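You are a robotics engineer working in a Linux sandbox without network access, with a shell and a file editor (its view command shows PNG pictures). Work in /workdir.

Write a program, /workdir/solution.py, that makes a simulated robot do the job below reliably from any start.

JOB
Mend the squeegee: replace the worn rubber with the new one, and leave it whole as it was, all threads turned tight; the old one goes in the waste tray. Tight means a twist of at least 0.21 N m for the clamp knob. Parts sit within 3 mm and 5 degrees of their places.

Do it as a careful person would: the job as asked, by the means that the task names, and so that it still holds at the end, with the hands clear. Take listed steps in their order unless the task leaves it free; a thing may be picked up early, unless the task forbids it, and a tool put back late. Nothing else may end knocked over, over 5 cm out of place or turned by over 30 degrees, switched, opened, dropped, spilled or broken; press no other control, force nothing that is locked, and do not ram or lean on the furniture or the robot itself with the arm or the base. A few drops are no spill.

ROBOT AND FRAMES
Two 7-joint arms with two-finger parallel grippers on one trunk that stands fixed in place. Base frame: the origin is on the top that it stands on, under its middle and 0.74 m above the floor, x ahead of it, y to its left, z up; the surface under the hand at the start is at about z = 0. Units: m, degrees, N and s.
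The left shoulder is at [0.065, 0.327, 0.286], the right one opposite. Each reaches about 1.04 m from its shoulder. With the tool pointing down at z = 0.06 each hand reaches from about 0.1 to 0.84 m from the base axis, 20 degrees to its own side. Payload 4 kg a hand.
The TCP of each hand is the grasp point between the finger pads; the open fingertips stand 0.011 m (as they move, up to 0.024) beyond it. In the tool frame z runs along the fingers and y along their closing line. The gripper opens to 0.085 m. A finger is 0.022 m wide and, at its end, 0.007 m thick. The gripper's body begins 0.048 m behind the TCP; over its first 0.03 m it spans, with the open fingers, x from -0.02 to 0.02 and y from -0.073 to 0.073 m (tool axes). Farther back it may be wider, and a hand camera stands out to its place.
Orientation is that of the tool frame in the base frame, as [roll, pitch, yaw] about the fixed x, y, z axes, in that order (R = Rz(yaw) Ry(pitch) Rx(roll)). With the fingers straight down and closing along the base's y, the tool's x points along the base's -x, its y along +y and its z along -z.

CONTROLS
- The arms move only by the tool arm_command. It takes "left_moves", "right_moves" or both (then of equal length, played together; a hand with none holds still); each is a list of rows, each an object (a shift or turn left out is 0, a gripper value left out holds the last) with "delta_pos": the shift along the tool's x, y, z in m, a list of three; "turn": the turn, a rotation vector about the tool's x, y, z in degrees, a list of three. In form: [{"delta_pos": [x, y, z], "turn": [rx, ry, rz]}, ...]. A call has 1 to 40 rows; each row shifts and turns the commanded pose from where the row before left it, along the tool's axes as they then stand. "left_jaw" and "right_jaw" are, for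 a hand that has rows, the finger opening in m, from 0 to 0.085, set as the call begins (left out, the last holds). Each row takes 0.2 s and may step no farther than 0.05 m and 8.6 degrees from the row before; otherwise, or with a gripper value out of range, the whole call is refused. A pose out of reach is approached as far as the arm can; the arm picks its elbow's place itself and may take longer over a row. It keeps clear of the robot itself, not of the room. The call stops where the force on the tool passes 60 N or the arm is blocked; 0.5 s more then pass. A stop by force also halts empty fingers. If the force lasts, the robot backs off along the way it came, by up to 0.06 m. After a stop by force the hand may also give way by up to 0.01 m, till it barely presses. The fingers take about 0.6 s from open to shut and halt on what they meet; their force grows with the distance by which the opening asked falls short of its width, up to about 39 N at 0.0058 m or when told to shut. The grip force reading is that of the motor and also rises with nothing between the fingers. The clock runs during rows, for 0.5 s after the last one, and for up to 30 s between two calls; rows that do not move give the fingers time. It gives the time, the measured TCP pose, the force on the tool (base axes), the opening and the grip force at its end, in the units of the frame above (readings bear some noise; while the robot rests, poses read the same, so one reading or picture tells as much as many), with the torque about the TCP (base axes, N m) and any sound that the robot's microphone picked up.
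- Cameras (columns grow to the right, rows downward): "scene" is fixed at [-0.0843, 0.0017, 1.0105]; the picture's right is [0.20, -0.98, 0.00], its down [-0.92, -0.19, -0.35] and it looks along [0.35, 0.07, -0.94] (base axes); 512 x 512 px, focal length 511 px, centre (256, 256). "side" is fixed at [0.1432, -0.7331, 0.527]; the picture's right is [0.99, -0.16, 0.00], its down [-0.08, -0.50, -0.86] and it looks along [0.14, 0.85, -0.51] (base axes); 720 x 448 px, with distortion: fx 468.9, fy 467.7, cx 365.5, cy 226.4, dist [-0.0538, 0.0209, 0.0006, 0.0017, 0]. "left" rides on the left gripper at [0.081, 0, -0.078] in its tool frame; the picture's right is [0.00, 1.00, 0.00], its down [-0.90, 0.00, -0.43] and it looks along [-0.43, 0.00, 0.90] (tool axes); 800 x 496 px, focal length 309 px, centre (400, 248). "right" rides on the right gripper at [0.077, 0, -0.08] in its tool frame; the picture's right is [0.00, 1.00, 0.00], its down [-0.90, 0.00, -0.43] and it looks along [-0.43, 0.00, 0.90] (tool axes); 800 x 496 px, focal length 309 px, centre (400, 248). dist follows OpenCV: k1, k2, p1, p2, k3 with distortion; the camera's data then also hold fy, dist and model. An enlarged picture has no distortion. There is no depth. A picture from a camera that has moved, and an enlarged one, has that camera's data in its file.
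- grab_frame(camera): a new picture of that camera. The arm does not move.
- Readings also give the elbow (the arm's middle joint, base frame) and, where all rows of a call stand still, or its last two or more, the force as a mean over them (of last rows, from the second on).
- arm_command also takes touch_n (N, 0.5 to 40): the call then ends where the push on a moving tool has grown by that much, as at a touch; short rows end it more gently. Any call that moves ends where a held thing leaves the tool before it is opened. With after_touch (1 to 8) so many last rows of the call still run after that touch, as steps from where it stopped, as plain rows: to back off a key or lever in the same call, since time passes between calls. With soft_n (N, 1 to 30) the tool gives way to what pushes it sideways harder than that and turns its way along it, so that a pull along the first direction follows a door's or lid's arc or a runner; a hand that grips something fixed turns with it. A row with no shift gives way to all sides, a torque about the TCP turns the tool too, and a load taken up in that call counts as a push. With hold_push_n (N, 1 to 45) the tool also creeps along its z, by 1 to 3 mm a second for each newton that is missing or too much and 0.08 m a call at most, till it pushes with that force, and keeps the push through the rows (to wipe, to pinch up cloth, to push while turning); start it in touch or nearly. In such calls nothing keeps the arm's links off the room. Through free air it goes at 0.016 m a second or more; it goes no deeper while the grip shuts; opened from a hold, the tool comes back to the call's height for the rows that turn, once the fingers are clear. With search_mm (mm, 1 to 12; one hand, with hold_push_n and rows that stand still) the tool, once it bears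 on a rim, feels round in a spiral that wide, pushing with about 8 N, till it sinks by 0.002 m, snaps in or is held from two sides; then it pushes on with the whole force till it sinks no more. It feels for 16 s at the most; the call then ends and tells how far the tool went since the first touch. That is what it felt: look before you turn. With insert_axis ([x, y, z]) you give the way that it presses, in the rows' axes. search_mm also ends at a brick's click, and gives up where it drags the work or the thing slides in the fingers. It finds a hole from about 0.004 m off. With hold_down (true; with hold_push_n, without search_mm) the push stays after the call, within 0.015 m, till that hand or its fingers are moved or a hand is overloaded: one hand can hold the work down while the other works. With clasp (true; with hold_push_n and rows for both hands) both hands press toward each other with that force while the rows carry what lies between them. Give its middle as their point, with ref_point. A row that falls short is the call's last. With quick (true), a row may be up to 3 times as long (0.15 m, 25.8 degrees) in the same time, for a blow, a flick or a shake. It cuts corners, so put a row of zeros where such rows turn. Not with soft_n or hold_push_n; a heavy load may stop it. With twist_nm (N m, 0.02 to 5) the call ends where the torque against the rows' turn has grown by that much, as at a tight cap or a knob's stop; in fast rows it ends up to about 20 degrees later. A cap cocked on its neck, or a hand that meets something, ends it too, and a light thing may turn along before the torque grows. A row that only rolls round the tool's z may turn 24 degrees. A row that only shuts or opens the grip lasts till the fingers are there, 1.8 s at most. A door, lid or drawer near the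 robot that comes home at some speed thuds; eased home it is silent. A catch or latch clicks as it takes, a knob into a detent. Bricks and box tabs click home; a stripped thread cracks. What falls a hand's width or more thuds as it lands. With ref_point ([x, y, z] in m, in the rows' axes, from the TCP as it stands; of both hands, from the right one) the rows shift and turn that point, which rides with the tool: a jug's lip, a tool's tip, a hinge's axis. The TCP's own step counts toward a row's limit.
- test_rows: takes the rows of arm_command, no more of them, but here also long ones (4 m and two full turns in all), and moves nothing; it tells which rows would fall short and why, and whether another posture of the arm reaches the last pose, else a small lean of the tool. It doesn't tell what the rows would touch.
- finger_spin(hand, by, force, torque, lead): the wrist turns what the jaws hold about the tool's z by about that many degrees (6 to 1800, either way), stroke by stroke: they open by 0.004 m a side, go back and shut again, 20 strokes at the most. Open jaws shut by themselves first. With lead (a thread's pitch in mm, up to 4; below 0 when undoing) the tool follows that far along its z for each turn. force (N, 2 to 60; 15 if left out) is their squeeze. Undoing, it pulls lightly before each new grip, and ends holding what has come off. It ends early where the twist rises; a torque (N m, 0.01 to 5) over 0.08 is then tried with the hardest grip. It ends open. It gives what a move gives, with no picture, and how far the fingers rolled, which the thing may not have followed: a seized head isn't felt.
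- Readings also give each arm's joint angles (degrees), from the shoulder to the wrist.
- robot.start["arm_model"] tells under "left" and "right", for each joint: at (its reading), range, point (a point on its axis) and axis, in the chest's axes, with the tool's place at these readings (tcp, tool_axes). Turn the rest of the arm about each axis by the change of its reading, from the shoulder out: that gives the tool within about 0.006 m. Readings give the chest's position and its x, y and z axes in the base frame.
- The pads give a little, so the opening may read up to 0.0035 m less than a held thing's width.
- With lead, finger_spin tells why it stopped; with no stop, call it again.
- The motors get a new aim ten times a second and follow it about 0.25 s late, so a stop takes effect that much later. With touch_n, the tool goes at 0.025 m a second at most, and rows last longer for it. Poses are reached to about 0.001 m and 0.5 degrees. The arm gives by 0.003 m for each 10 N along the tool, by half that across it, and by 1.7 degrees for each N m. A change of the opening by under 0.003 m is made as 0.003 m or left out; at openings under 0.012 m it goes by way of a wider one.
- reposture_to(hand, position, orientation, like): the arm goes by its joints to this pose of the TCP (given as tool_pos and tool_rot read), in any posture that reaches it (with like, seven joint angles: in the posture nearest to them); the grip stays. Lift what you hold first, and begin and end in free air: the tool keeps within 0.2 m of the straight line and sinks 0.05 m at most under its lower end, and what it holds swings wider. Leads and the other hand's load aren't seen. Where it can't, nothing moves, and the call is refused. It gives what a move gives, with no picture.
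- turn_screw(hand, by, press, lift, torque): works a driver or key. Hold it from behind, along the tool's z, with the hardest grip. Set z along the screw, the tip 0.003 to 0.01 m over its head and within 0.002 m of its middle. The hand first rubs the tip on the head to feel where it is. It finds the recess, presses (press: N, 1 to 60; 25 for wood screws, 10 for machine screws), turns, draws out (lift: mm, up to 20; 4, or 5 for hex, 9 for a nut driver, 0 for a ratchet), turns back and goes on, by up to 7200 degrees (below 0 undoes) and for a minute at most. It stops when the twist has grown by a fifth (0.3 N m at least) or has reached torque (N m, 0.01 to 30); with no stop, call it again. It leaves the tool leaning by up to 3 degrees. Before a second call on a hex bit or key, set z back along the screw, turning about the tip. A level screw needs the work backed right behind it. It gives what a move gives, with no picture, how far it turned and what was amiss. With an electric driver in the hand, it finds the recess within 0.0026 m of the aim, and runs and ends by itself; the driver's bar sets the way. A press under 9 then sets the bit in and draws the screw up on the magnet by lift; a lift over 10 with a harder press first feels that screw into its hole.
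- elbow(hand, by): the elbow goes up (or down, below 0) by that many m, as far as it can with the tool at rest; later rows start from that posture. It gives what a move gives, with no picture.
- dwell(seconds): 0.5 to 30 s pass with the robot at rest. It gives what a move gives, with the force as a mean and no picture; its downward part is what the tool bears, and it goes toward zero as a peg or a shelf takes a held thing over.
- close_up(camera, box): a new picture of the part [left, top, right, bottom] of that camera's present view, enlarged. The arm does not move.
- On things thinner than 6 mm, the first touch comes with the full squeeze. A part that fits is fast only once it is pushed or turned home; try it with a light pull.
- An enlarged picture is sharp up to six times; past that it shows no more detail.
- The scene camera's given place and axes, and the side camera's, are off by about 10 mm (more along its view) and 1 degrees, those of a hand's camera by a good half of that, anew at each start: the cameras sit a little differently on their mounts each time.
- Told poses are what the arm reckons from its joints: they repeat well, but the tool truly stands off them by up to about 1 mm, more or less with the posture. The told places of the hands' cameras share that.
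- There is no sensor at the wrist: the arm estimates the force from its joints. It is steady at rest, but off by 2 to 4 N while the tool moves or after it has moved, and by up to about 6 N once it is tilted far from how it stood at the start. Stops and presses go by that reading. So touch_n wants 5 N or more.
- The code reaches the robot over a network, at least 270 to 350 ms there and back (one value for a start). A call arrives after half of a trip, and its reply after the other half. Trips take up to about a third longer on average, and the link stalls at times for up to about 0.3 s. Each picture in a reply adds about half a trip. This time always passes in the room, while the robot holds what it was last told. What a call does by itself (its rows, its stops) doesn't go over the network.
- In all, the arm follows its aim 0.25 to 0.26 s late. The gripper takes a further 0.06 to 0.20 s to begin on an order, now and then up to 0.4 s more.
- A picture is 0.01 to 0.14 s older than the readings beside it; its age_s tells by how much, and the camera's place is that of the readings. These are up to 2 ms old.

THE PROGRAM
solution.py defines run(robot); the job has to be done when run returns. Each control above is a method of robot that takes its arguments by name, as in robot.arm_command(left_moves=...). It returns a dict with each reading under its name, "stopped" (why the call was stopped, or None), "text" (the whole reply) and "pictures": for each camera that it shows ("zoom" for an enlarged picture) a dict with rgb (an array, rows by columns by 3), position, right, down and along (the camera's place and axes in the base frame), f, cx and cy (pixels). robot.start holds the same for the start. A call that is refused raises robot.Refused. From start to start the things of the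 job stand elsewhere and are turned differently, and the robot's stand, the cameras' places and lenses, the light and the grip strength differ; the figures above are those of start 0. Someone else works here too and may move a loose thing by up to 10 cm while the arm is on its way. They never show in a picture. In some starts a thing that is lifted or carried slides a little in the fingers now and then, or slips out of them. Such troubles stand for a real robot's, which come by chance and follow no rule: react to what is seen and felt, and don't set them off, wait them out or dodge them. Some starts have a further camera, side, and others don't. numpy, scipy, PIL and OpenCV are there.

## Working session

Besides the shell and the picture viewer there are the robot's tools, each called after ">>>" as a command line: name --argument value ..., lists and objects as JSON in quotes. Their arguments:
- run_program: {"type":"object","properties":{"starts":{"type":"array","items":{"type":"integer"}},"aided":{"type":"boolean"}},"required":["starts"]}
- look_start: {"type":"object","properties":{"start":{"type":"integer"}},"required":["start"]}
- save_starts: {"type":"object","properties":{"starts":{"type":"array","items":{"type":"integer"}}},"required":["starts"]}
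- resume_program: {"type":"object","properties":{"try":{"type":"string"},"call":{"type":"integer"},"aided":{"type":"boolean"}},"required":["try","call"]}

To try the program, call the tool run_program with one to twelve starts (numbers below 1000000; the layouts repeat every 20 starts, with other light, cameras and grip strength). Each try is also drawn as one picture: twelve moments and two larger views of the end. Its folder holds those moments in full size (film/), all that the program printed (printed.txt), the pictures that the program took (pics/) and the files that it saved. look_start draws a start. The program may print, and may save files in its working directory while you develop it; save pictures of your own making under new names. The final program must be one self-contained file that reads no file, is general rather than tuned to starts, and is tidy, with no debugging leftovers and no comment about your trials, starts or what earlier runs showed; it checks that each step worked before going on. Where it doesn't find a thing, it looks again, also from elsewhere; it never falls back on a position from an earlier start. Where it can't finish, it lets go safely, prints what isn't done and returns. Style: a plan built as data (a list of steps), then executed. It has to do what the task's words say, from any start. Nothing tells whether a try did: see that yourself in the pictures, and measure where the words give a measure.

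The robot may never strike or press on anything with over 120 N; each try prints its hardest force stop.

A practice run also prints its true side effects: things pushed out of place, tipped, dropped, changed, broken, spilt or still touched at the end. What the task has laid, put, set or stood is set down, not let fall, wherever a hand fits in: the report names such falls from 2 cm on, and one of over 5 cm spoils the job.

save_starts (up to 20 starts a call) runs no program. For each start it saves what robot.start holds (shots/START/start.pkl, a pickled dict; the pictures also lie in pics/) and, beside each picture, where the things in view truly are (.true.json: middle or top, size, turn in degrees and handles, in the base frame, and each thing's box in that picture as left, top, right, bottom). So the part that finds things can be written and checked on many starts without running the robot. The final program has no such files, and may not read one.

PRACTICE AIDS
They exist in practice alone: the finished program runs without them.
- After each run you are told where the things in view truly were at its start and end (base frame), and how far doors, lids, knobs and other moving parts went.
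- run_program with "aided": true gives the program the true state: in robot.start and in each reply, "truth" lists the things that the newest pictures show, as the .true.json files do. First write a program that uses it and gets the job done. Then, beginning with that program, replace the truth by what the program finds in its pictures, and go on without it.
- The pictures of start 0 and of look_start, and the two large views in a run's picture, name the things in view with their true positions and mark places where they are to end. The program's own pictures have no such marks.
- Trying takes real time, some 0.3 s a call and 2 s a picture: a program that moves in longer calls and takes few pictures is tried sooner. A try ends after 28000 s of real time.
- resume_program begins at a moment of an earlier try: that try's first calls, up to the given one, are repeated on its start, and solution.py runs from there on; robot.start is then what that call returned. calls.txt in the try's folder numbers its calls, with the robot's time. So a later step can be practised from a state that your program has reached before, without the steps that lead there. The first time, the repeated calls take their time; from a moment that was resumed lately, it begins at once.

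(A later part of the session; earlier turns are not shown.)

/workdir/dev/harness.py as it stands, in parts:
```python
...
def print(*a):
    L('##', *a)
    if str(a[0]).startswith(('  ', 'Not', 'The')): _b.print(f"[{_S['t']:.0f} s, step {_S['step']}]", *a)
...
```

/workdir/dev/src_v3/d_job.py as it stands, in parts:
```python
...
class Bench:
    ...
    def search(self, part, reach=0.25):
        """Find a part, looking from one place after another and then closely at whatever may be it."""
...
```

```bash
cd /workdir && cat > dev/t23.py <<'E'
import glob,re,numpy as np
import matplotlib; 
E
python3 -c "import matplotlib; print(matplotlib.__version__)" 2>&1 | tail -1
cat > dev/t23.py <<'E'
import glob,re,numpy as np, pickle
rows=[]
for f in sorted(glob.glob('runs/*/log.txt')):
    for line in open(f):
        if ' rolls ' not in line: continue
        try: items=[tuple(float(v) if v!='None' else np.nan for v in it.split(':')) for it in line.split(' rolls ')[1].split()]
        except Exception as e: continue
        a=np.array(items)
        if a.ndim!=2 or a.shape[1]!=4 or a[-1,0]>0 or np.isnan(a[:,3]).all(): continue
        fine=a[np.abs(a[:,0])<20]
        if len(fine)<10: continue
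        rows.append((f,a))
pickle.dump(rows,open('/tmp/rolls.pkl','wb'))
for f,a in rows:
    fine=a[np.abs(a[:,0])<20]
    y=np.degrees(np.unwrap(np.radians(fine[:,3])))
    y=y-360*round(y[-1]/360)
    off = 90 if re.search(r'start(\d+)',f) and int(re.search(r'start(\d+)',f).group(1))%20==7 else 0
    y=y-off
    t=fine[:,1]
    best=None
    for y0 in np.arange(-30,60,0.5):
        for w in (6,10,14,18,24,30,40):
            X=np.c_[np.ones(len(y)),np.clip((y0-y)/w,0,1)]
            if X[:,1].std()==0: continue
            c,res,*_=np.linalg.lstsq(X,t,rcond=None)
            e=((X@c-t)**2).sum()
            if best is None or e<best[0]: best=(e,y0,w,c)
    e,y0,w,c=best
    print(f[5:-8].ljust(14),'n',len(y),'end',round(y[-1]),'rise from',y0,'w',w,'amp %.2f'%c[1],'base %.2f'%c[0],'sd %.3f'%np.sqrt(e/len(y)),'pass0.21 at %.1f'%(y0-w*0.21/c[1]), 'last8-base %.2f'%(t[-8:].mean()-c[0]))
E
python3 dev/t23.py
```

```text
ModuleNotFoundError: No module named 'matplotlib'
012_start0     n 34 end 3 rise from 31.0 w 30 amp 0.36 base -0.10 sd 0.064 pass0.21 at 13.6 last8-base 0.28
012_start0     n 35 end -4 rise from 24.5 w 24 amp 0.33 base -0.14 sd 0.073 pass0.21 at 9.1 last8-base 0.32
013_start18    n 31 end 11 rise from 52.0 w 40 amp 0.35 base 0.04 sd 0.049 pass0.21 at 28.3 last8-base 0.32
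013_start18    n 71 end 0 rise from 13.5 w 18 amp 0.36 base 0.15 sd 0.085 pass0.21 at 3.0 last8-base 0.18
013_start7     n 35 end -4 rise from 35.0 w 40 amp 0.38 base 0.08 sd 0.061 pass0.21 at 13.0 last8-base 0.31
013_start7     n 33 end -15 rise from 6.0 w 18 amp 0.32 base 0.08 sd 0.048 pass0.21 at -5.8 last8-base 0.28
014_start11    n 40 end -5 rise from 12.0 w 10 amp 0.45 base 0.08 sd 0.094 pass0.21 at 7.4 last8-base 0.41
014_start11    n 41 end -19 rise from 20.0 w 40 amp 0.46 base -0.20 sd 0.056 pass0.21 at 1.6 last8-base 0.43
014_start12    n 35 end 8 rise from 42.5 w 40 amp 0.47 base 0.05 sd 0.056 pass0.21 at 24.8 last8-base 0.36
014_start12    n 36 end -1 rise from 23.0 w 18 amp 0.37 base 0.04 sd 0.045 pass0.21 at 12.7 last8-base 0.36
014_start14    n 55 end -8 rise from 37.0 w 40 amp 0.49 base 0.03 sd 0.110 pass0.21 at 20.0 last8-base 0.47
014_start14    n 42 end 52 rise from 59.5 w 6 amp 0.46 base 0.10 sd 0.132 pass0.21 at 56.8 last8-base 0.32
014_start14    n 41 end -2 rise from 38.0 w 40 amp 0.40 base 0.00 sd 0.062 pass0.21 at 17.0 last8-base 0.36
019_start14    n 36 end 1 rise from 28.5 w 24 amp 0.41 base 0.02 sd 0.062 pass0.21 at 16.2 last8-base 0.39
019_start14    n 38 end -2 rise from 28.5 w 40 amp 0.53 base -0.00 sd 0.053 pass0.21 at 12.6 last8-base 0.36
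019_start3     n 30 end 6 rise from 20.0 w 10 amp 0.47 base -0.03 sd 0.084 pass0.21 at 15.6 last8-base 0.34
019_start3     n 49 end -8 rise from 22.0 w 24 amp 0.41 base 0.07 sd 0.086 pass0.21 at 9.6 last8-base 0.37
019_start5     n 33 end -5 rise from 22.0 w 40 amp 0.64 base 0.04 sd 0.074 pass0.21 at 8.9 last8-base 0.36
019_start5     n 34 end -11 rise from 21.5 w 30 amp 0.46 base -0.06 sd 0.069 pass0.21 at 7.7 last8-base 0.44
019_start9     n 55 end -13 rise from 29.0 w 40 amp 0.53 base 0.05 sd 0.095 pass0.21 at 13.0 last8-base 0.40
019_start9     n 38 end -2 rise from 26.5 w 40 amp 0.50 base 0.03 sd 0.079 pass0.21 at 9.7 last8-base 0.32
021_start100   n 37 end -10 rise from 18.0 w 30 amp 0.49 base -0.03 sd 0.080 pass0.21 at 5.1 last8-base 0.37
021_start100   n 38 end -20 rise from 4.5 w 6 amp 0.33 base -0.02 sd 0.078 pass0.21 at 0.6 last8-base 0.34
021_start101   n 31 end 12 rise from 38.0 w 18 amp 0.36 base -0.07 sd 0.082 pass0.21 at 27.4 last8-base 0.35
021_start101   n 44 end 2 rise from 15.5 w 14 amp 0.41 base 0.09 sd 0.087 pass0.21 at 8.3 last8-base 0.29
021_start102   n 40 end 2 rise from 25.0 w 10 amp 0.32 base 0.36 sd 0.062 pass0.21 at 18.4 last8-base 0.32
021_start102   n 40 end -10 rise from 10.5 w 18 amp 0.41 base 0.31 sd 0.068 pass0.21 at 1.4 last8-base 0.34
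021_start104   n 41 end -7 rise from 35.0 w 40 amp 0.39 base 0.04 sd 0.076 pass0.21 at 13.4 last8-base 0.41
021_start104   n 54 end -27 rise from 12.0 w 40 amp 0.50 base 0.11 sd 0.090 pass0.21 at -4.9 last8-base 0.49
021_start106   n 38 end -2 rise from 38.5 w 40 amp 0.45 base 0.13 sd 0.060 pass0.21 at 19.6 last8-base 0.38
021_start106   n 41 end -15 rise from 18.0 w 40 amp 0.54 base 0.13 sd 0.068 pass0.21 at 2.4 last8-base 0.39
021_start107   n 67 end -32 rise from 36.0 w 40 amp 0.34 base 0.03 sd 0.110 pass0.21 at 11.3 last8-base 0.43
021_start107   n 35 end -11 rise from 22.5 w 40 amp 0.53 base -0.06 sd 0.070 pass0.21 at 6.6 last8-base 0.37
021_start108   n 32 end 4 rise from 26.0 w 18 amp 0.46 base 0.14 sd 0.070 pass0.21 at 17.9 last8-base 0.42
021_start108   n 36 end 4 rise from 33.0 w 30 amp 0.47 base 0.11 sd 0.086 pass0.21 at 19.5 last8-base 0.37
021_start110   n 41 end -3 rise from 41.5 w 40 amp 0.39 base 0.02 sd 0.050 pass0.21 at 20.1 last8-base 0.38
021_start110   n 33 end -5 rise from 21.0 w 24 amp 0.43 base -0.03 sd 0.040 pass0.21 at 9.3 last8-base 0.38
021_start111   n 43 end -27 rise from 15.5 w 40 amp 0.44 base 0.07 sd 0.047 pass0.21 at -3.6 last8-base 0.42
021_start111   n 50 end -16 rise from 25.0 w 40 amp 0.51 base -0.15 sd 0.094 pass0.21 at 8.4 last8-base 0.46
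021_start112   n 32 end -15 rise from 25.0 w 40 amp 0.47 base 0.04 sd 0.077 pass0.21 at 7.0 last8-base 0.44
021_start112   n 44 end -6 rise from 19.0 w 40 amp 0.90 base 0.04 sd 0.099 pass0.21 at 9.7 last8-base 0.42
021_start113   n 59 end -17 rise from 32.5 w 40 amp 0.42 base 0.04 sd 0.112 pass0.21 at 12.5 last8-base 0.45
021_start113   n 45 end -9 rise from 32.0 w 40 amp 0.46 base -0.04 sd 0.094 pass0.21 at 13.6 last8-base 0.43
021_start115   n 33 end -17 rise from 8.0 w 24 amp 0.46 base 0.27 sd 0.075 pass0.21 at -2.9 last8-base 0.40
021_start115   n 42 end -7 rise from 16.5 w 24 amp 0.42 base 0.24 sd 0.081 pass0.21 at 4.5 last8-base 0.34
025_start14    n 34 end 10 rise from 42.0 w 40 amp 0.51 base 0.02 sd 0.065 pass0.21 at 25.6 last8-base 0.34
025_start14    n 32 end -3 rise from 13.0 w 14 amp 0.42 base 0.01 sd 0.032 pass0.21 at 6.0 last8-base 0.33
025_start16    n 55 end -24 rise from 14.5 w 40 amp 0.57 base -0.10 sd 0.108 pass0.21 at -0.3 last8-base 0.50
025_start16    n 39 end -15 rise from 7.0 w 40 amp 0.86 base 0.11 sd 0.070 pass0.21 at -2.8 last8-base 0.40
025_start216   n 55 end -17 rise from 26.5 w 40 amp 0.44 base -0.02 sd 0.112 pass0.21 at 7.6 last8-base 0.40
025_start216   n 38 end -5 rise from 18.5 w 30 amp 0.71 base -0.16 sd 0.073 pass0.21 at 9.7 last8-base 0.44
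025_start7     n 36 end -10 rise from 20.5 w 30 amp 0.46 base 0.08 sd 0.059 pass0.21 at 6.9 last8-base 0.41
025_start7     n 40 end -19 rise from 24.0 w 40 amp 0.39 base 0.09 sd 0.070 pass0.21 at 2.5 last8-base 0.36
031_start300   n 33 end -5 rise from 14.5 w 18 amp 0.51 base 0.01 sd 0.080 pass0.21 at 7.1 last8-base 0.39
031_start300   n 43 end -14 rise from 30.0 w 40 amp 0.38 base -0.02 sd 0.101 pass0.21 at 7.6 last8-base 0.35
031_start316   n 36 end 0 rise from 21.0 w 18 amp 0.39 base 0.19 sd 0.056 pass0.21 at 11.4 last8-base 0.35
031_start316   n 37 end -3 rise from 15.0 w 24 amp 0.69 base -0.09 sd 0.088 pass0.21 at 7.7 last8-base 0.38
```

```bash
cd /workdir && cat runs/014_start14/printed.txt | tail -20; grep -n "rolls\|##" runs/014_start14/log.txt | cut -c1-1900 | tail -14; grep -n "def tighten" -A28 runs/014_start14/solution.py | head -60
```

```text
[606 s, step 8]    the new rubber did not go into its seat
[690 s, step 8]    the new rubber did not go into its seat
[965 s, step 11]    the first knob has not come down on the bar
[1488 s, step 14] The squeegee is mended.
real 1882 robot 1487.5
107:[606 #282] ##    the new rubber did not go into its seat
149:[690 #337] ##    the new rubber did not go into its seat
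156:[698 #343] ## 9. put the clamp bar back
171:[747 #374] ## 10. put the first knob on
184:[796 #402] ## 11. turn the first knob tight
189:[962 #498]   rolls -120:0.13:30.8:-73.0 -120:-0.04:29.5:166.0 -120:-0.05:30.8:46.0 -120:-0.07:30.8:-74.0 -120:-0.07:29.5:166.0 -120:-0.04:30.8:46.0 -120:-0.01:30.4:-75.0 -120:-0.08:29.5:165.0 -120:0.02:30.8:46.0 -120:-0.01:30.4:-75.0 -120:-0.06:29.5:165.0 -120:-0.03:30.8:45.0 -120:0.11:30.4:-75.0 -120:-0.14:29.5:165.0 -120:0.06:30.8:46.0 -120:0.06:30.8:-75.0 -120:-0.04:29.5:166.0 -6:0.07:30.8:160.0 -6:-0.07:30.8:154.0 -6:-0.10:30.8:148.0 -6:-0.08:30.8:142.0 -6:-0.13:30.8:136.0 -6:-0.16:30.8:130.0 -6:-0.06:30.8:124.0 -6:-0.11:30.8:118.0 -6:0.02:30.8:112.0 -6:-0.03:30.8:106.0 -6:-0.03:30.8:100.0 -6:0.08:30.8:94.0 -6:-0.05:30.8:88.0 -6:0.02:30.8:82.0 -6:0.05:30.8:76.0 -6:0.01:30.8:70.0 -6:0.07:30.8:64.0 -6:0.12:30.8:58.0 -6:0.15:30.8:52.0 -1.5:0.16:30.8:51.0 -1.5:0.08:30.8:50.0 -1.5:0.06:30.8:48.0 -6:0.21:30.8:43.0 -1.5:-0.03:30.8:41.0 -6:0.14:30.8:35.0 -6:0.27:30.8:30.0 -6:0.20:30.8:24.0 -1.5:0.40:30.8:22.0 -1.5:0.29:30.8:21.0 -1.5:0.23:30.8:19.0 -1.5:0.32:30.8:18.0 -1.5:0.42:30.8:16.0 -1.5:0.38:30.8:15.0 -1.5:0.43:30.8:14.0 -1.5:0.21:30.8:12.0 -1.5:0.43:30.8:11.0 -1.5:0.45:30.8:10.0 -1.5:0.45:30.8:9.0 -1.5:0.45:30.8:8.0 -1.5:0.49:30.8:8.0 -1.5:0.23:30.8:7.0 -1.5:0.33:30.8:7.0 -1.5:0.28:30.8:7.0 -1.5:0.35:30.8:6.0 -1.5:0.24:30.8:6.0 -1.5:0.21:30.8:6.0 -1.5:0.26:30.8:6.0 -6:0.11:30.4:6.0 -6:0.34:29.5:6.0 -6:0.50:29.5:2.0 -6:0.56:29.5:-3.0 -1.5:0.64:29.5:-5.0 -1.5:0.60:29.5:-6.0 -1.5:0.53:29.5:-7.0 -1.5:0.65:30.0:-8.0
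191:[965 #501] ##    the first knob has not come down on the bar
202:[1103 #559]   rolls 120:-0.06:29.5:91.0 120:-0.03:30.8:-150.0 120:0.01:30.8:-29.0 120:-0.17:29.5:91.0 120:0.05:30.8:-149.0 120:-0.14:30.8:-29.0 120:-0.05:29.5:91.0 120:-0.01:30.8:-148.0 120:-0.03:30.8:-28.0 120:-0.11:29.5:92.0 120:-0.11:30.8:-147.0 120:-0.09:30.8:-27.0 120:0.00:29.5:93.0 120:-0.01:30.8:-146.0 120:-0.10:30.8:-26.0 120:-0.06:29.5:94.0 120:0.06:30.8:-146.0 120:-0.04:30.8:-25.0
217:[1287 #666]   rolls -120:0.00:29.5:-28.0 -120:-0.04:30.8:-147.0 -120:-0.09:30.8:93.0 -120:-0.05:29.5:-27.0 -120:-0.01:30.8:-147.0 -120:-0.04:30.8:92.0 -120:-0.02:29.5:-28.0 -120:-0.06:30.8:-148.0 -120:-0.06:30.8:92.0 -120:-0.06:29.5:-28.0 -120:-0.07:30.8:-148.0 -120:-0.18:30.8:91.0 -120:-0.06:29.5:-29.0 -120:-0.13:30.8:-149.0 -120:0.04:30.8:90.0 -120:-0.15:29.5:-30.0 -120:-0.09:30.8:-149.0 -6:-0.09:30.8:-155.0 -6:-0.03:30.8:-161.0 -6:0.05:30.8:-167.0 -6:-0.08:30.8:-173.0 -6:-0.04:30.8:-179.0 -6:0.02:30.8:175.0 -6:0.05:30.8:169.0 -6:-0.02:30.8:163.0 -6:-0.04:30.8:157.0 -6:-0.03:30.8:151.0 -6:-0.09:30.8:144.0 -6:-0.03:30.8:139.0 -6:-0.04:30.8:133.0 -6:0.09:30.8:126.0 -6:-0.05:30.8:120.0 -6:0.07:30.8:114.0 -6:-0.05:30.8:109.0 -6:0.07:30.8:102.0 -6:0.00:30.8:96.0 -6:0.13:30.8:91.0 -6:0.14:29.5:85.0 -6:0.19:29.5:79.0 -1.5:0.19:29.5:77.0 -1.5:0.15:29.5:76.0 -1.5:0.03:29.5:75.0 -1.5:0.23:29.5:73.0 -1.5:0.22:29.5:72.0 -1.5:0.18:29.5:70.0 -1.5:0.33:29.5:69.0 -1.5:0.25:29.5:68.0 -1.5:0.37:29.5:66.0 -1.5:0.29:29.5:65.0 -1.5:0.23:29.5:63.0 -1.5:0.22:29.5:62.0 -1.5:0.29:29.5:61.0 -1.5:0.28:29.5:60.0 -1.5:0.41:29.5:58.0 -1.5:0.46:29.5:57.0 -1.5:0.45:29.5:56.0 -1.5:0.47:29.5:54.0 -1.5:0.47:29.5:53.0 -1.5:0.55:29.5:52.0
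219:[1290 #669] ## 12. put the second knob on
231:[1321 #688] ## 13. turn the second knob tight
236:[1473 #770]   rolls -120:0.03:30.4:-78.0 -120:-0.02:29.5:166.0 -120:0.01:30.8:47.0 -120:-0.07:30.8:-74.0 -120:0.02:29.5:165.0 -120:-0.04:30.8:45.0 -120:-0.02:30.4:-75.0 -120:-0.02:30.0:165.0 -120:-0.08:30.8:44.0 -120:-0.06:30.4:-76.0 -120:0.04:30.0:165.0 -120:0.03:30.8:45.0 -120:0.02:30.4:-76.0 -120:-0.06:30.0:165.0 -120:-0.02:30.8:45.0 -120:-0.09:30.4:-76.0 -120:-0.11:30.0:164.0 -6:-0.13:30.8:159.0 -6:0.00:30.8:153.0 -6:-0.05:30.8:147.0 -6:-0.04:30.8:141.0 -6:-0.10:30.8:135.0 -6:0.05:30.8:129.0 -6:0.06:30.8:123.0 -6:0.08:30.8:117.0 -6:0.07:30.8:111.0 -1.5:0.00:30.8:109.0 -6:0.05:30.8:103.0 -6:0.00:30.8:97.0 -6:-0.03:30.8:91.0 -6:-0.04:30.8:85.0 -6:0.05:30.8:79.0 -6:0.02:30.8:73.0 -6:0.03:30.8:67.0 -6:-0.02:30.8:61.0 -6:0.01:30.8:56.0 -6:-0.02:30.8:50.0 -6:0.03:30.8:44.0 -6:0.00:30.4:38.0 -6:0.10:30.4:31.0 -6:0.08:30.4:26.0 -6:0.20:30.4:20.0 -1.5:0.28:30.4:18.0 -1.5:0.23:30.4:17.0 -1.5:0.30:30.4:15.0 -1.5:0.23:30.4:14.0 -1.5:0.28:30.4:12.0 -1.5:0.25:30.4:11.0 -1.5:0.21:30.4:10.0 -1.5:0.27:30.4:8.0 -1.5:0.37:30.4:7.0 -1.5:0.26:30.4:5.0 -1.5:0.39:30.8:4.0 -1.5:0.37:30.8:3.0 -1.5:0.39:30.8:1.0 -1.5:0.16:30.8:0.0 -1.5:0.44:30.8:-1.0 -1.5:0.52:30.8:-2.0
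238:[1476 #773] ## 14. take the hands clear
241:[1488 #778] ## The squeegee is mended.
1345:    def tighten(self, knob):
1346-        """Turn till the twist, averaged over several readings, has risen well over what counts as tight."""
1347-        hand = self.hand
1348-        idle, best = np.median(hand.idle_twists), 0.0
1349-        angles, twists = [-60.0] * 8 + [0.0], [idle] * 9
1350-        knob.wind(STROKE)
1351-        for stroke in range(1, 7):
1352-            hand.set_jaw(0.0)
1353-            while angles[-1] < stroke * STROKE:
1354-                # The reading drifts, so it is also compared with that of a little earlier.
1355-                base = max(idle, np.mean([twist for angle, twist in zip(angles, twists) if -70 <= angle - angles[-1] <= -30] or idle))
1356-                best = max(best, np.mean(twists[-8:]) - base)
1357-                if best > 1.6 * TIGHT_NM or np.mean(twists[-8:]) - idle > 2.3 * TIGHT_NM:
1358-                    return
1359-                angle = 6.0 if np.mean(twists[-3:]) - base < 0.5 * TIGHT_NM else 1.5
1360-                hand.roll(-angle, rise=-THREAD_PITCH * angle / 360)
1361-                angles.append(angles[-1] + angle)
1362-                twists.append(hand.twist)
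1363-            if stroke > 1 and best > 1.3 * TIGHT_NM:
1364-                return
1365-            hand.roll(STROKE, KNOB_GRIP.opening - 0.004)
1366-        raise Trouble(f"the {knob.name} does not get tight")
1367-
1368-
1369-Step = namedtuple("Step", "aim action arguments", defaults=((),))
1370-ATTEMPTS = 12
1371-
1372-
1373-def make_plan(job):
```

>>> run_program --starts '[501,502,504,506,508,510,512,515,507,516]'

```text
start 501: the program ran to its end; ended at 1014 s after 566 calls; force stops 1, the hardest at 60 N; side effects: none; picture: runs/036_start501/film.png
truly, at the start (base frame, m): new rubber middle [0.316, 0.317, 0.019], turned -113.0 degrees; clamp bar middle [0.364, 0.01, 0.04], turned -90.0 degrees; clamp knob middle [0.378, 0.076, 0.045], turned -90.0 degrees; clamp knob middle [0.378, -0.056, 0.045], turned -90.0 degrees; worn rubber middle [0.34, 0.01, 0.025], turned -90.0 degrees; waste top [0.355, -0.339, 0.004], turned -109.0 degrees; squeegee leaflet middle [0.612, -0.05, 0.133], turned -101.0 degrees; squeegee holder middle [0.37, 0.01, 0.032], turned -90.0 degrees; ribbed rest middle [0.316, 0.317, 0.007], turned -113.0 degrees; waste tray middle [0.355, -0.339, 0.015], turned -109.0 degrees; carton middle [0.72, -0.45, 0.04], turned -85.0 degrees
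truly, at the end (base frame, m): new rubber middle [0.34, 0.01, 0.025], turned -90.0 degrees; clamp bar middle [0.364, 0.009, 0.04], turned -91.0 degrees; clamp knob middle [0.378, 0.075, 0.045], turned 4.0 degrees; clamp knob middle [0.378, -0.057, 0.045], turned -3.0 degrees; worn rubber middle [0.355, -0.34, 0.009], turned -109.0 degrees; waste top [0.355, -0.339, 0.004], turned -109.0 degrees
1. find the squeegee
2. calibrate the hands' cameras
3. find the new rubber and the waste tray
4. take off the first knob
5. take off the second knob
6. lift off the clamp bar
7. lay the worn rubber in the waste tray
8. lay the new rubber in the holder
9. put the clamp bar back
   stopped in row 1 (right hand): the force on the tool passed its limit at 60 N (the readings are from after the stop); the commanded pose is now the measured one
10. put the first knob on
11. turn the first knob tight
   tight at 0.34 N m
12. put the second knob on
13. turn the second knob tight
   tight at 0.33 N m
14. take the hands clear
The squeegee is mended.

start 502: the program ran to its end; ended at 926 s after 501 calls; force stops 0; side effects: none; picture: runs/036_start502/film.png
truly, at the start (base frame, m): new rubber middle [0.231, 0.309, 0.019], turned -112.0 degrees; clamp bar middle [0.314, 0.06, 0.04], turned -90.0 degrees; clamp knob middle [0.328, 0.126, 0.045], turned -90.0 degrees; clamp knob middle [0.328, -0.006, 0.045], turned -90.0 degrees; worn rubber middle [0.29, 0.06, 0.025], turned -90.0 degrees; waste top [0.391, -0.296, 0.004], turned -85.0 degrees; squeegee leaflet middle [0.543, 0.152, 0.133], turned -91.0 degrees; squeegee holder middle [0.32, 0.06, 0.032], turned -90.0 degrees; ribbed rest middle [0.231, 0.309, 0.007], turned -112.0 degrees; waste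 tray middle [0.391, -0.296, 0.015], turned -85.0 degrees; carton middle [0.67, -0.4, 0.04], turned -85.0 degrees
truly, at the end (base frame, m): new rubber middle [0.29, 0.061, 0.025], turned -91.0 degrees; clamp bar middle [0.314, 0.06, 0.04], turned -90.0 degrees; clamp knob middle [0.328, 0.125, 0.045], turned 4.0 degrees; clamp knob middle [0.328, -0.007, 0.045], turned -16.0 degrees; worn rubber middle [0.391, -0.295, 0.009], turned -85.0 degrees; waste top [0.391, -0.296, 0.004], turned -85.0 degrees
1. find the squeegee
2. calibrate the hands' cameras
3. find the new rubber and the waste tray
4. take off the first knob
5. take off the second knob
6. lift off the clamp bar
7. lay the worn rubber in the waste tray
8. lay the new rubber in the holder
9. put the clamp bar back
10. put the first knob on
11. turn the first knob tight
   tight at 0.32 N m
12. put the second knob on
13. turn the second knob tight
   tight at 0.33 N m
14. take the hands clear
The squeegee is mended.

start 504: the program ran to its end; ended at 923 s after 496 calls; force stops 0; side effects: none; picture: runs/036_start504/film.png
truly, at the start (base frame, m): new rubber middle [0.392, 0.301, 0.019], turned -54.0 degrees; clamp bar middle [0.364, -0.04, 0.04], turned -90.0 degrees; clamp knob middle [0.378, 0.026, 0.045], turned -90.0 degrees; clamp knob middle [0.378, -0.106, 0.045], turned -90.0 degrees; worn rubber middle [0.34, -0.04, 0.025], turned -90.0 degrees; waste top [0.286, -0.376, 0.004], turned -58.0 degrees; squeegee leaflet middle [0.582, -0.104, 0.133], turned -99.0 degrees; squeegee holder middle [0.37, -0.04, 0.032], turned -90.0 degrees; ribbed rest middle [0.392, 0.301, 0.007], turned -54.0 degrees; waste tray middle [0.286, -0.376, 0.015], turned -58.0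 degrees; carton middle [0.72, -0.5, 0.04], turned -85.0 degrees
truly, at the end (base frame, m): new rubber middle [0.34, -0.04, 0.025], turned -90.0 degrees; clamp bar middle [0.364, -0.041, 0.04], turned -90.0 degrees; clamp knob middle [0.379, 0.026, 0.045], turned -2.0 degrees; clamp knob middle [0.378, -0.106, 0.045], turned -6.0 degrees; worn rubber middle [0.288, -0.377, 0.009], turned -58.0 degrees; waste top [0.287, -0.376, 0.004], turned -58.0 degrees
1. find the squeegee
2. calibrate the hands' cameras
3. find the new rubber and the waste tray
4. take off the first knob
5. take off the second knob
6. lift off the clamp bar
7. lay the worn rubber in the waste tray
8. lay the new rubber in the holder
9. put the clamp bar back
10. put the first knob on
11. turn the first knob tight
   tight at 0.32 N m
12. put the second knob on
13. turn the second knob tight
   tight at 0.34 N m
14. take the hands clear
The squeegee is mended.

start 506: the program ran to its end; ended at 987 s after 516 calls; force stops 0; side effects: none; picture: runs/036_start506/film.png
truly, at the start (base frame, m): new rubber middle [0.287, 0.347, 0.019], turned -119.0 degrees; clamp bar middle [0.364, 0.06, 0.04], turned -90.0 degrees; clamp knob middle [0.378, 0.126, 0.045], turned -90.0 degrees; clamp knob middle [0.378, -0.006, 0.045], turned -90.0 degrees; worn rubber middle [0.34, 0.06, 0.025], turned -90.0 degrees; waste top [0.288, -0.287, 0.004], turned -117.0 degrees; squeegee holder middle [0.37, 0.06, 0.032], turned -90.0 degrees; squeegee leaflet middle [0.666, 0.08, 0.133], turned -76.0 degrees; waste tray middle [0.288, -0.287, 0.015], turned -117.0 degrees; ribbed rest middle [0.287, 0.347, 0.007], turned -119.0 degrees
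truly, at the end (base frame, m): new rubber middle [0.34, 0.06, 0.025], turned -90.0 degrees; clamp bar middle [0.364, 0.06, 0.04], turned -90.0 degrees; clamp knob middle [0.378, 0.126, 0.045], turned 4.0 degrees; clamp knob middle [0.378, -0.006, 0.045], turned 2.0 degrees; worn rubber middle [0.29, -0.287, 0.009], turned -117.0 degrees; waste top [0.288, -0.288, 0.004], turned -117.0 degrees
1. find the squeegee
2. calibrate the hands' cameras
3. find the new rubber and the waste tray
4. take off the first knob
5. take off the second knob
6. lift off the clamp bar
7. lay the worn rubber in the waste tray
8. lay the new rubber in the holder
9. put the clamp bar back
10. put the first knob on
11. turn the first knob tight
   tight at 0.33 N m
12. put the second knob on
13. turn the second knob tight
   tight at 0.34 N m
14. take the hands clear
The squeegee is mended.

start 508: the program ran to its end; ended at 1066 s after 561 calls; force stops 0; side effects: none; picture: runs/036_start508/film.png
truly, at the start (base frame, m): new rubber middle [0.31, 0.363, 0.019], turned -115.0 degrees; clamp bar middle [0.364, 0.06, 0.04], turned -90.0 degrees; clamp knob middle [0.378, 0.126, 0.045], turned -90.0 degrees; clamp knob middle [0.378, -0.006, 0.045], turned -90.0 degrees; worn rubber middle [0.34, 0.06, 0.025], turned -90.0 degrees; waste top [0.315, -0.24, 0.004], turned -71.0 degrees; squeegee leaflet middle [0.563, -0.02, 0.133], turned -94.0 degrees; ribbed rest middle [0.31, 0.363, 0.007], turned -115.0 degrees; waste tray middle [0.315, -0.24, 0.015], turned -71.0 degrees; squeegee holder middle [0.37, 0.06, 0.032], turned -90.0 degrees
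truly, at the end (base frame, m): new rubber middle [0.34, 0.06, 0.025], turned -91.0 degrees; clamp bar middle [0.364, 0.06, 0.04], turned -91.0 degrees; clamp knob middle [0.378, 0.126, 0.045], turned 46.0 degrees; clamp knob middle [0.378, -0.006, 0.045], turned -19.0 degrees; worn rubber middle [0.316, -0.241, 0.009], turned -71.0 degrees; waste top [0.315, -0.24, 0.004], turned -71.0 degrees
1. find the squeegee
2. calibrate the hands' cameras
3. find the new rubber and the waste tray
4. take off the first knob
5. take off the second knob
6. lift off the clamp bar
7. lay the worn rubber in the waste tray
8. lay the new rubber in the holder
9. put the clamp bar back
10. put the first knob on
   the fingers have no proper hold on the first knob
   the first knob does not lie as expected
11. turn the first knob tight
   tight at 0.35 N m
12. put the second knob on
13. turn the second knob tight
   tight at 0.35 N m
14. take the hands clear
The squeegee is mended.

start 510: the program ran to its end; ended at 963 s after 522 calls; force stops 0; side effects: none; picture: runs/036_start510/film.png
truly, at the start (base frame, m): new rubber middle [0.304, 0.29, 0.019], turned -82.0 degrees; clamp bar middle [0.314, 0.01, 0.04], turned -90.0 degrees; clamp knob middle [0.328, 0.076, 0.045], turned -90.0 degrees; clamp knob middle [0.328, -0.056, 0.045], turned -90.0 degrees; worn rubber middle [0.29, 0.01, 0.025], turned -90.0 degrees; waste top [0.207, -0.304, 0.004], turned -91.0 degrees; squeegee leaflet middle [0.619, -0.056, 0.133], turned -90.0 degrees; squeegee holder middle [0.32, 0.01, 0.032], turned -90.0 degrees; ribbed rest middle [0.304, 0.29, 0.007], turned -82.0 degrees; waste tray middle [0.207, -0.304, 0.015], turned -91.0 degrees; carton middle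 [0.67, -0.45, 0.04], turned -85.0 degrees
truly, at the end (base frame, m): new rubber middle [0.29, 0.01, 0.025], turned -90.0 degrees; clamp bar middle [0.314, 0.01, 0.04], turned -90.0 degrees; clamp knob middle [0.328, 0.076, 0.045], turned -13.0 degrees; clamp knob middle [0.328, -0.056, 0.045], turned -22.0 degrees; worn rubber middle [0.207, -0.305, 0.009], turned -91.0 degrees; waste top [0.207, -0.305, 0.004], turned -91.0 degrees
1. find the squeegee
2. calibrate the hands' cameras
3. find the new rubber and the waste tray
4. take off the first knob
5. take off the second knob
6. lift off the clamp bar
7. lay the worn rubber in the waste tray
8. lay the new rubber in the holder
9. put the clamp bar back
10. put the first knob on
11. turn the first knob tight
   tight at 0.32 N m
12. put the second knob on
13. turn the second knob tight
   tight at 0.33 N m
14. take the hands clear
The squeegee is mended.

start 512: the program ran to its end; ended at 958 s after 501 calls; force stops 0; side effects: none; picture: runs/036_start512/film.png
truly, at the start (base frame, m): new rubber middle [0.393, 0.247, 0.019], turned -127.0 degrees; clamp bar middle [0.364, -0.09, 0.04], turned -90.0 degrees; clamp knob middle [0.378, -0.024, 0.045], turned -90.0 degrees; clamp knob middle [0.378, -0.156, 0.045], turned -90.0 degrees; worn rubber middle [0.34, -0.09, 0.025], turned -90.0 degrees; waste top [0.298, -0.415, 0.004], turned -87.0 degrees; squeegee leaflet middle [0.635, -0.05, 0.133], turned -97.0 degrees; carton middle [0.72, -0.55, 0.04], turned -85.0 degrees; waste tray middle [0.298, -0.415, 0.015], turned -87.0 degrees; squeegee holder middle [0.37, -0.09, 0.032], turned -90.0 degrees; ribbed rest middle [0.393, 0.247, 0.007], turned -127.0 degrees
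truly, at the end (base frame, m): new rubber middle [0.34, -0.09, 0.025], turned -90.0 degrees; clamp bar middle [0.363, -0.091, 0.04], turned -91.0 degrees; clamp knob middle [0.378, -0.025, 0.045], turned -9.0 degrees; clamp knob middle [0.378, -0.157, 0.045], turned -16.0 degrees; worn rubber middle [0.298, -0.416, 0.009], turned -87.0 degrees; waste top [0.298, -0.415, 0.004], turned -87.0 degrees; waste tray middle [0.298, -0.415, 0.015], turned -87.0 degrees
1. find the squeegee
2. calibrate the hands' cameras
3. find the new rubber and the waste tray
4. take off the first knob
5. take off the second knob
6. lift off the clamp bar
7. lay the worn rubber in the waste tray
8. lay the new rubber in the holder
9. put the clamp bar back
10. put the first knob on
11. turn the first knob tight
   tight at 0.33 N m
12. put the second knob on
13. turn the second knob tight
   tight at 0.34 N m
14. take the hands clear
The squeegee is mended.

start 515: the program ran to its end; ended at 1016 s after 567 calls; force stops 0; side effects: none; picture: runs/036_start515/film.png
truly, at the start (base frame, m): new rubber middle [0.219, 0.254, 0.019], turned -70.0 degrees; clamp bar middle [0.314, -0.04, 0.04], turned -90.0 degrees; clamp knob middle [0.328, 0.026, 0.045], turned -90.0 degrees; clamp knob middle [0.328, -0.106, 0.045], turned -90.0 degrees; worn rubber middle [0.29, -0.04, 0.025], turned -90.0 degrees; waste top [0.379, -0.399, 0.004], turned -57.0 degrees; squeegee leaflet middle [0.59, 0.049, 0.133], turned -99.0 degrees; waste tray middle [0.379, -0.399, 0.015], turned -57.0 degrees; squeegee holder middle [0.32, -0.04, 0.032], turned -90.0 degrees; carton middle [0.67, -0.5, 0.04], turned -85.0 degrees; ribbed rest middle [0.219, 0.254, 0.007],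 turned -70.0 degrees
truly, at the end (base frame, m): new rubber middle [0.29, -0.04, 0.025], turned -90.0 degrees; clamp bar middle [0.313, -0.04, 0.04], turned -90.0 degrees; clamp knob middle [0.329, 0.026, 0.045], turned -32.0 degrees; clamp knob middle [0.328, -0.106, 0.045], turned -28.0 degrees; worn rubber middle [0.379, -0.399, 0.009], turned -56.0 degrees; waste top [0.379, -0.399, 0.004], turned -57.0 degrees
1. find the squeegee
2. calibrate the hands' cameras
3. find the new rubber and the waste tray
4. take off the first knob
5. take off the second knob
6. lift off the clamp bar
7. lay the worn rubber in the waste tray
8. lay the new rubber in the holder
9. put the clamp bar back
10. put the first knob on
11. turn the first knob tight
   tight at 0.25 N m
12. put the second knob on
   the second knob does not lie as expected
13. turn the second knob tight
   tight at 0.33 N m
14. take the hands clear
The squeegee is mended.

start 507: the program ran to its end; ended at 946 s after 514 calls; force stops 0; side effects: none; picture: runs/036_start507/film.png
truly, at the start (base frame, m): new rubber middle [0.357, -0.089, 0.019], turned 10.0 degrees; clamp bar middle [0.59, 0.014, 0.04], turned 0.0 degrees; clamp knob middle [0.524, 0.028, 0.045], turned 0.0 degrees; clamp knob middle [0.656, 0.028, 0.045], turned 0.0 degrees; worn rubber middle [0.59, -0.01, 0.025], turned 0.0 degrees; waste top [0.864, -0.089, 0.004], turned -23.0 degrees; squeegee leaflet middle [0.516, 0.273, 0.133], turned -11.0 degrees; squeegee holder middle [0.59, 0.02, 0.032], turned 0.0 degrees; ribbed rest middle [0.357, -0.089, 0.007], turned 10.0 degrees
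truly, at the end (base frame, m): new rubber middle [0.591, -0.01, 0.025], turned 0.0 degrees; clamp bar middle [0.591, 0.014, 0.04], turned 0.0 degrees; clamp knob middle [0.525, 0.028, 0.045], turned 92.0 degrees; clamp knob middle [0.657, 0.028, 0.045], turned 70.0 degrees; worn rubber middle [0.865, -0.089, 0.009], turned -23.0 degrees; waste top [0.864, -0.089, 0.004], turned -23.0 degrees; squeegee leaflet middle [0.516, 0.273, 0.133], turned -11.0 degrees
1. find the squeegee
2. calibrate the hands' cameras
3. find the new rubber and the waste tray
4. take off the first knob
5. take off the second knob
6. lift off the clamp bar
   what the hand held has slipped out
   what the hand held has slipped out
7. lay the worn rubber in the waste tray
8. lay the new rubber in the holder
9. put the clamp bar back
10. put the first knob on
11. turn the first knob tight
   tight at 0.34 N m
12. put the second knob on
13. turn the second knob tight
   tight at 0.28 N m
14. take the hands clear
The squeegee is mended.

start 516: the program ran to its end; ended at 1006 s after 540 calls; force stops 0; side effects: none; picture: runs/036_start516/film.png
truly, at the start (base frame, m): new rubber middle [0.183, 0.34, 0.019], turned -92.0 degrees; clamp bar middle [0.264, 0.06, 0.04], turned -90.0 degrees; clamp knob middle [0.278, 0.126, 0.045], turned -90.0 degrees; clamp knob middle [0.278, -0.006, 0.045], turned -90.0 degrees; worn rubber middle [0.24, 0.06, 0.025], turned -90.0 degrees; waste top [0.317, -0.245, 0.004], turned -122.0 degrees; squeegee leaflet middle [0.576, -0.048, 0.133], turned -89.0 degrees; waste tray middle [0.317, -0.245, 0.015], turned -122.0 degrees; squeegee holder middle [0.27, 0.06, 0.032], turned -90.0 degrees; ribbed rest middle [0.183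, 0.34, 0.007], turned -92.0 degrees; carton middle [0.62, -0.4, 0.04], turned -85.0 degrees
truly, at the end (base frame, m): new rubber middle [0.24, 0.06, 0.025], turned -90.0 degrees; clamp bar middle [0.264, 0.061, 0.04], turned -91.0 degrees; clamp knob middle [0.278, 0.126, 0.045], turned -14.0 degrees; clamp knob middle [0.278, -0.006, 0.045], turned -3.0 degrees; worn rubber middle [0.318, -0.245, 0.009], turned -122.0 degrees; waste top [0.317, -0.246, 0.004], turned -122.0 degrees
1. find the squeegee
2. calibrate the hands' cameras
3. find the new rubber and the waste tray
4. take off the first knob
5. take off the second knob
6. lift off the clamp bar
7. lay the worn rubber in the waste tray
8. lay the new rubber in the holder
9. put the clamp bar back
10. put the first knob on
11. turn the first knob tight
   tight at 0.34 N m
12. put the second knob on
13. turn the second knob tight
   tight at 0.32 N m
14. take the hands clear
The squeegee is mended.
```

```bash
cd /workdir; ls runs/036_start501/pics | tr '\n' ' '; echo; awk '$1>=255 && $1<=375' runs/036_start501/calls.txt | tr '\n' ';'
```

```text
000_left.json 000_left.png 000_right.json 000_right.png 000_scene.json 000_scene.png 000_side.json 000_side.png 007_scene.json 007_scene.png 016_scene.json 016_scene.png 026_zoom.json 026_zoom.png 030_zoom.json 030_zoom.png 035_zoom.json 035_zoom.png 040_zoom.json 040_zoom.png 045_zoom.json 045_zoom.png 063_zoom.json 063_zoom.png 068_zoom.json 068_zoom.png 073_zoom.json 073_zoom.png 078_zoom.json 078_zoom.png 082_zoom.json 082_zoom.png 088_zoom.json 088_zoom.png 143_zoom.json 143_zoom.png 147_zoom.json 147_zoom.png 153_zoom.json 153_zoom.png 158_zoom.json 158_zoom.png 208_zoom.json 208_zoom.png 212_zoom.json 212_zoom.png 217_zoom.json 217_zoom.png 223_right.json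 223_right.png 228_right.json 228_right.png 232_right.json 232_right.png 240_right.json 240_right.png 245_right.json 245_right.png 250_right.json 250_right.png 255_right.json 255_right.png 260_right.json 260_right.png 268_right.json 268_right.png 271_right.json 271_right.png 276_right.json 276_right.png 282_right.json 282_right.png 286_right.json 286_right.png 293_right.json 293_right.png 300_zoom.json 300_zoom.png 303_zoom.json 303_zoom.png 307_right.json 307_right.png 312_right.json 312_right.png 316_right.json 316_right.png 330_right.json 330_right.png 337_right.json 337_right.png 353_zoom.json 353_zoom.png 357_zoom.json 357_zoom.png 361_zoom.json 361_zoom.png 365_left.json 365_left.png 370_left.json 370_left.png 375_left.json 375_left.png 382_left.json 382_left.png 396_zoom.json 396_zoom.png 400_zoom.json 400_zoom.png 405_zoom.json 405_zoom.png 409_zoom.json 409_zoom.png 417_zoom.json 417_zoom.png 420_zoom.json 420_zoom.png 507_zoom.json 507_zoom.png 511_zoom.json 511_zoom.png 516_zoom.json 516_zoom.png 521_zoom.json 521_zoom.png 525_zoom.json 525_zoom.png 532_zoom.json 532_zoom.png 535_zoom.json 535_zoom.png 619_zoom.json 619_zoom.png 
255 493.4 s dwell;256 493.7 s close_up;257 494.2 s test_rows;258 495.5 s dwell;259 495.8 s close_up;260 497.9 s arm_command;261 499.2 s arm_command;262 500.5 s dwell;263 500.8 s grab_frame;264 502.4 s arm_command;265 504.2 s arm_command;266 505.6 s arm_command;267 506.9 s dwell;268 507.2 s grab_frame;269 509.0 s arm_command;270 511.8 s arm_command;271 513.1 s dwell;272 513.4 s grab_frame;273 515.1 s arm_command;274 516.8 s arm_command;275 520.3 s arm_command;276 522.1 s arm_command;277 523.5 s arm_command;278 540.9 s arm_command;279 541.9 s arm_command;280 542.4 s test_rows;281 544.2 s arm_command;282 547.0 s arm_command;283 548.3 s dwell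;284 548.6 s grab_frame;285 550.4 s arm_command;286 552.0 s arm_command;287 554.9 s arm_command;288 556.1 s arm_command;289 557.8 s arm_command;290 559.0 s dwell;291 559.4 s grab_frame;292 560.8 s arm_command;293 562.1 s arm_command;294 564.4 s arm_command;295 566.4 s arm_command;296 568.4 s arm_command;297 570.6 s arm_command;298 572.7 s arm_command;299 573.0 s test_rows;300 573.3 s test_rows;301 575.7 s arm_command;302 577.9 s arm_command;303 580.1 s arm_command;304 582.1 s arm_command;305 583.4 s dwell;306 583.7 s close_up;307 584.2 s test_rows;308 585.8 s arm_command;309 587.1 s dwell;310 587.4 s close_up;311 587.9 s test_rows;312 589.5 s arm_command;313 590.8 s dwell;314 591.1 s close_up;315 593.3 s arm_command;316 594.5 s arm_command;317 595.8 s dwell;318 596.1 s grab_frame;319 597.7 s arm_command;320 599.3 s arm_command;321 600.7 s arm_command;322 602.0 s dwell;323 602.3 s grab_frame;324 604.1 s arm_command;325 606.9 s arm_command;326 608.2 s dwell;327 608.5 s grab_frame;328 610.3 s arm_command;329 611.9 s arm_command;330 616.3 s arm_command;331 617.5 s arm_command;332 619.1 s arm_command;333 620.4 s dwell;334 620.7 s grab_frame;335 623.1 s arm_command;336 625.2 s arm_command;337 627.2 s arm_command;338 629.2 s arm_command;339 631.1 s arm_command;340 631.5 s test_rows;341 633.5 s arm_command;342 635.6 s arm_command;343 637.8 s arm_command;344 639.9 s arm_command;345 642.9 s arm_command;346 644.2 s dwell;347 644.6 s close_up;348 646.7 s arm_command;349 647.9 s arm_command;350 649.2 s dwell;351 649.5 s close_up;352 651.1 s arm_command;353 652.9 s arm_command;354 654.3 s arm_command;355 655.6 s dwell;356 655.9 s close_up;357 657.5 s arm_command;358 660.7 s arm_command;359 662.0 s dwell;360 662.4 s close_up;361 664.1 s arm_command;362 665.7 s arm_command;363 669.1 s arm_command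;364 670.3 s arm_command;365 671.9 s arm_command;366 673.2 s dwell;367 673.5 s close_up;368 674.1 s test_rows;369 675.4 s dwell;370 675.7 s close_up;371 677.3 s arm_command;372 679.2 s arm_command;373 682.2 s arm_command;374 684.8 s arm_command;375 687.3 s arm_command;
```

View /workdir/runs/036_start501/film.png

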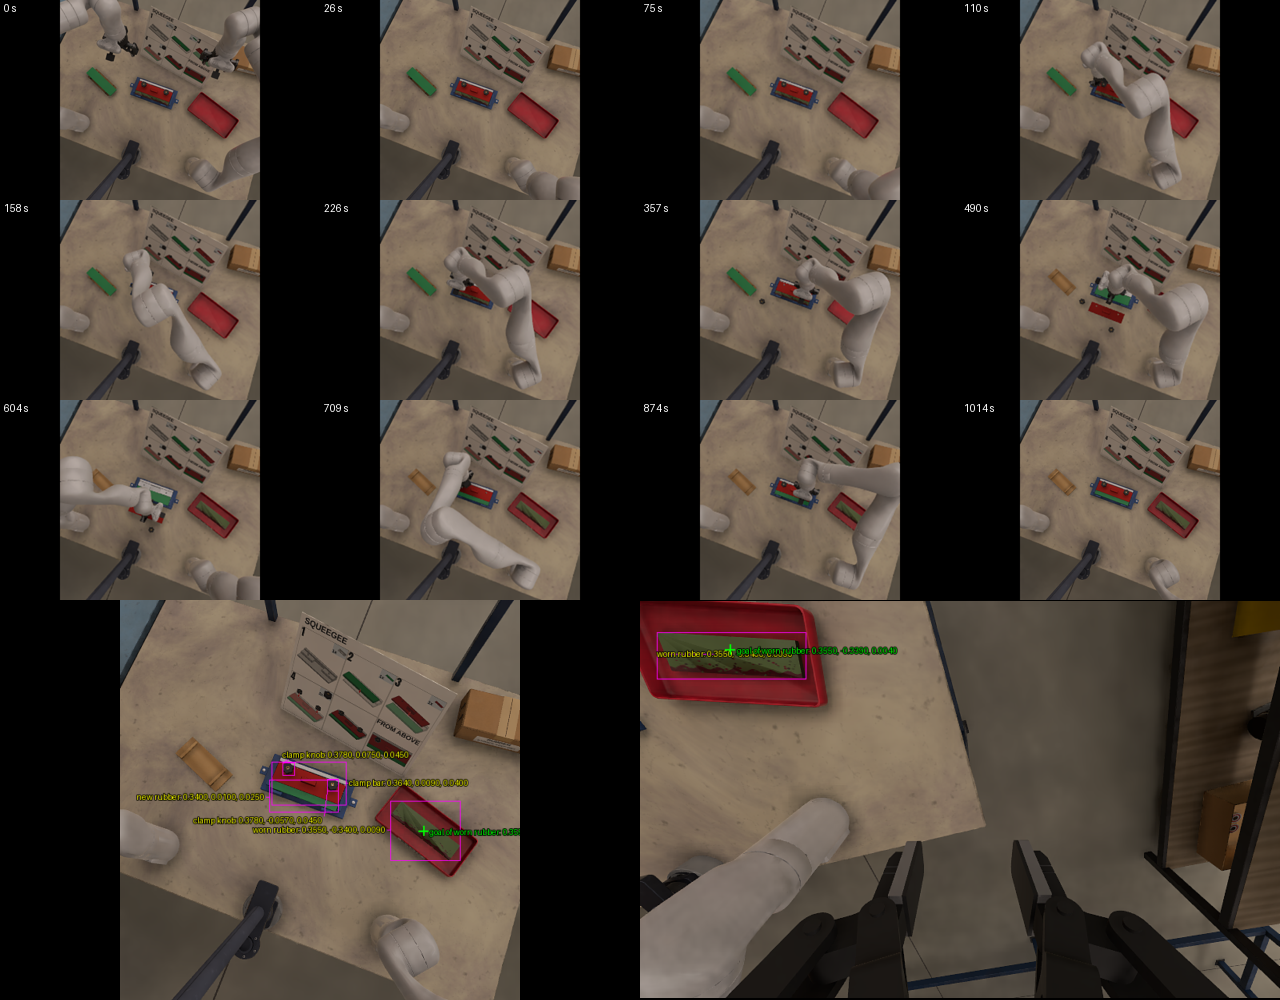

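```bash
cd /workdir && python3 - <<'E'
from PIL import Image, ImageDraw
d='runs/036_start501/pics/'
ns=['300_zoom','303_zoom','307_right','312_right','316_right','330_right','337_right','365_left']
W=Image.new('RGB',(1600,4*496))
for i,n in enumerate(ns):
    im=Image.open(d+n+'.png').convert('RGB'); im.thumbnail((800,496))
    ImageDraw.Draw(im).text((4,4),n,fill=(255,255,0))
    W.paste(im,(800*(i%2),496*(i//2)))
W.save('/tmp/m501.png')
E
for n in 307_right 312_right 316_right 330_right 337_right; do cat runs/036_start501/pics/$n.json | tr -d '\n ' | cut -c1-330; echo; done
```

```text
{"position":[0.2407,0.0957,0.1658],"right":[1.0,0.0019,-0.0036],"down":[0.0033,-0.9016,0.4327],"along":[-0.0024,-0.4327,-0.9015],"f":308.9,"cx":400.0,"cy":248.0,"age_s":0.071}

{"position":[0.24,0.0959,0.1119],"right":[1.0,-0.0061,0.0036],"down":[-0.0071,-0.9036,0.4284],"along":[0.0007,-0.4283,-0.9036],"f":308.9,"cx":400.0,"cy":248.0,"age_s":0.064}

{"position":[0.3648,0.0942,0.1708],"right":[1.0,0.0046,-0.0047],"down":[0.0062,-0.9025,0.4306],"along":[-0.0023,-0.4306,-0.9025],"f":308.9,"cx":400.0,"cy":248.0,"age_s":0.085}

{"position":[0.2394,0.0915,0.1296],"right":[1.0,0.0005,-0.0003],"down":[0.0006,-0.9078,0.4194],"along":[0.0,-0.4194,-0.9078],"f":308.9,"cx":400.0,"cy":248.0,"age_s":0.063}

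{"position":[0.2403,0.091,0.1696],"right":[1.0,-0.005,-0.0047],"down":[-0.0026,-0.9072,0.4207],"along":[-0.0064,-0.4206,-0.9072],"f":308.9,"cx":400.0,"cy":248.0,"age_s":0.081}
```

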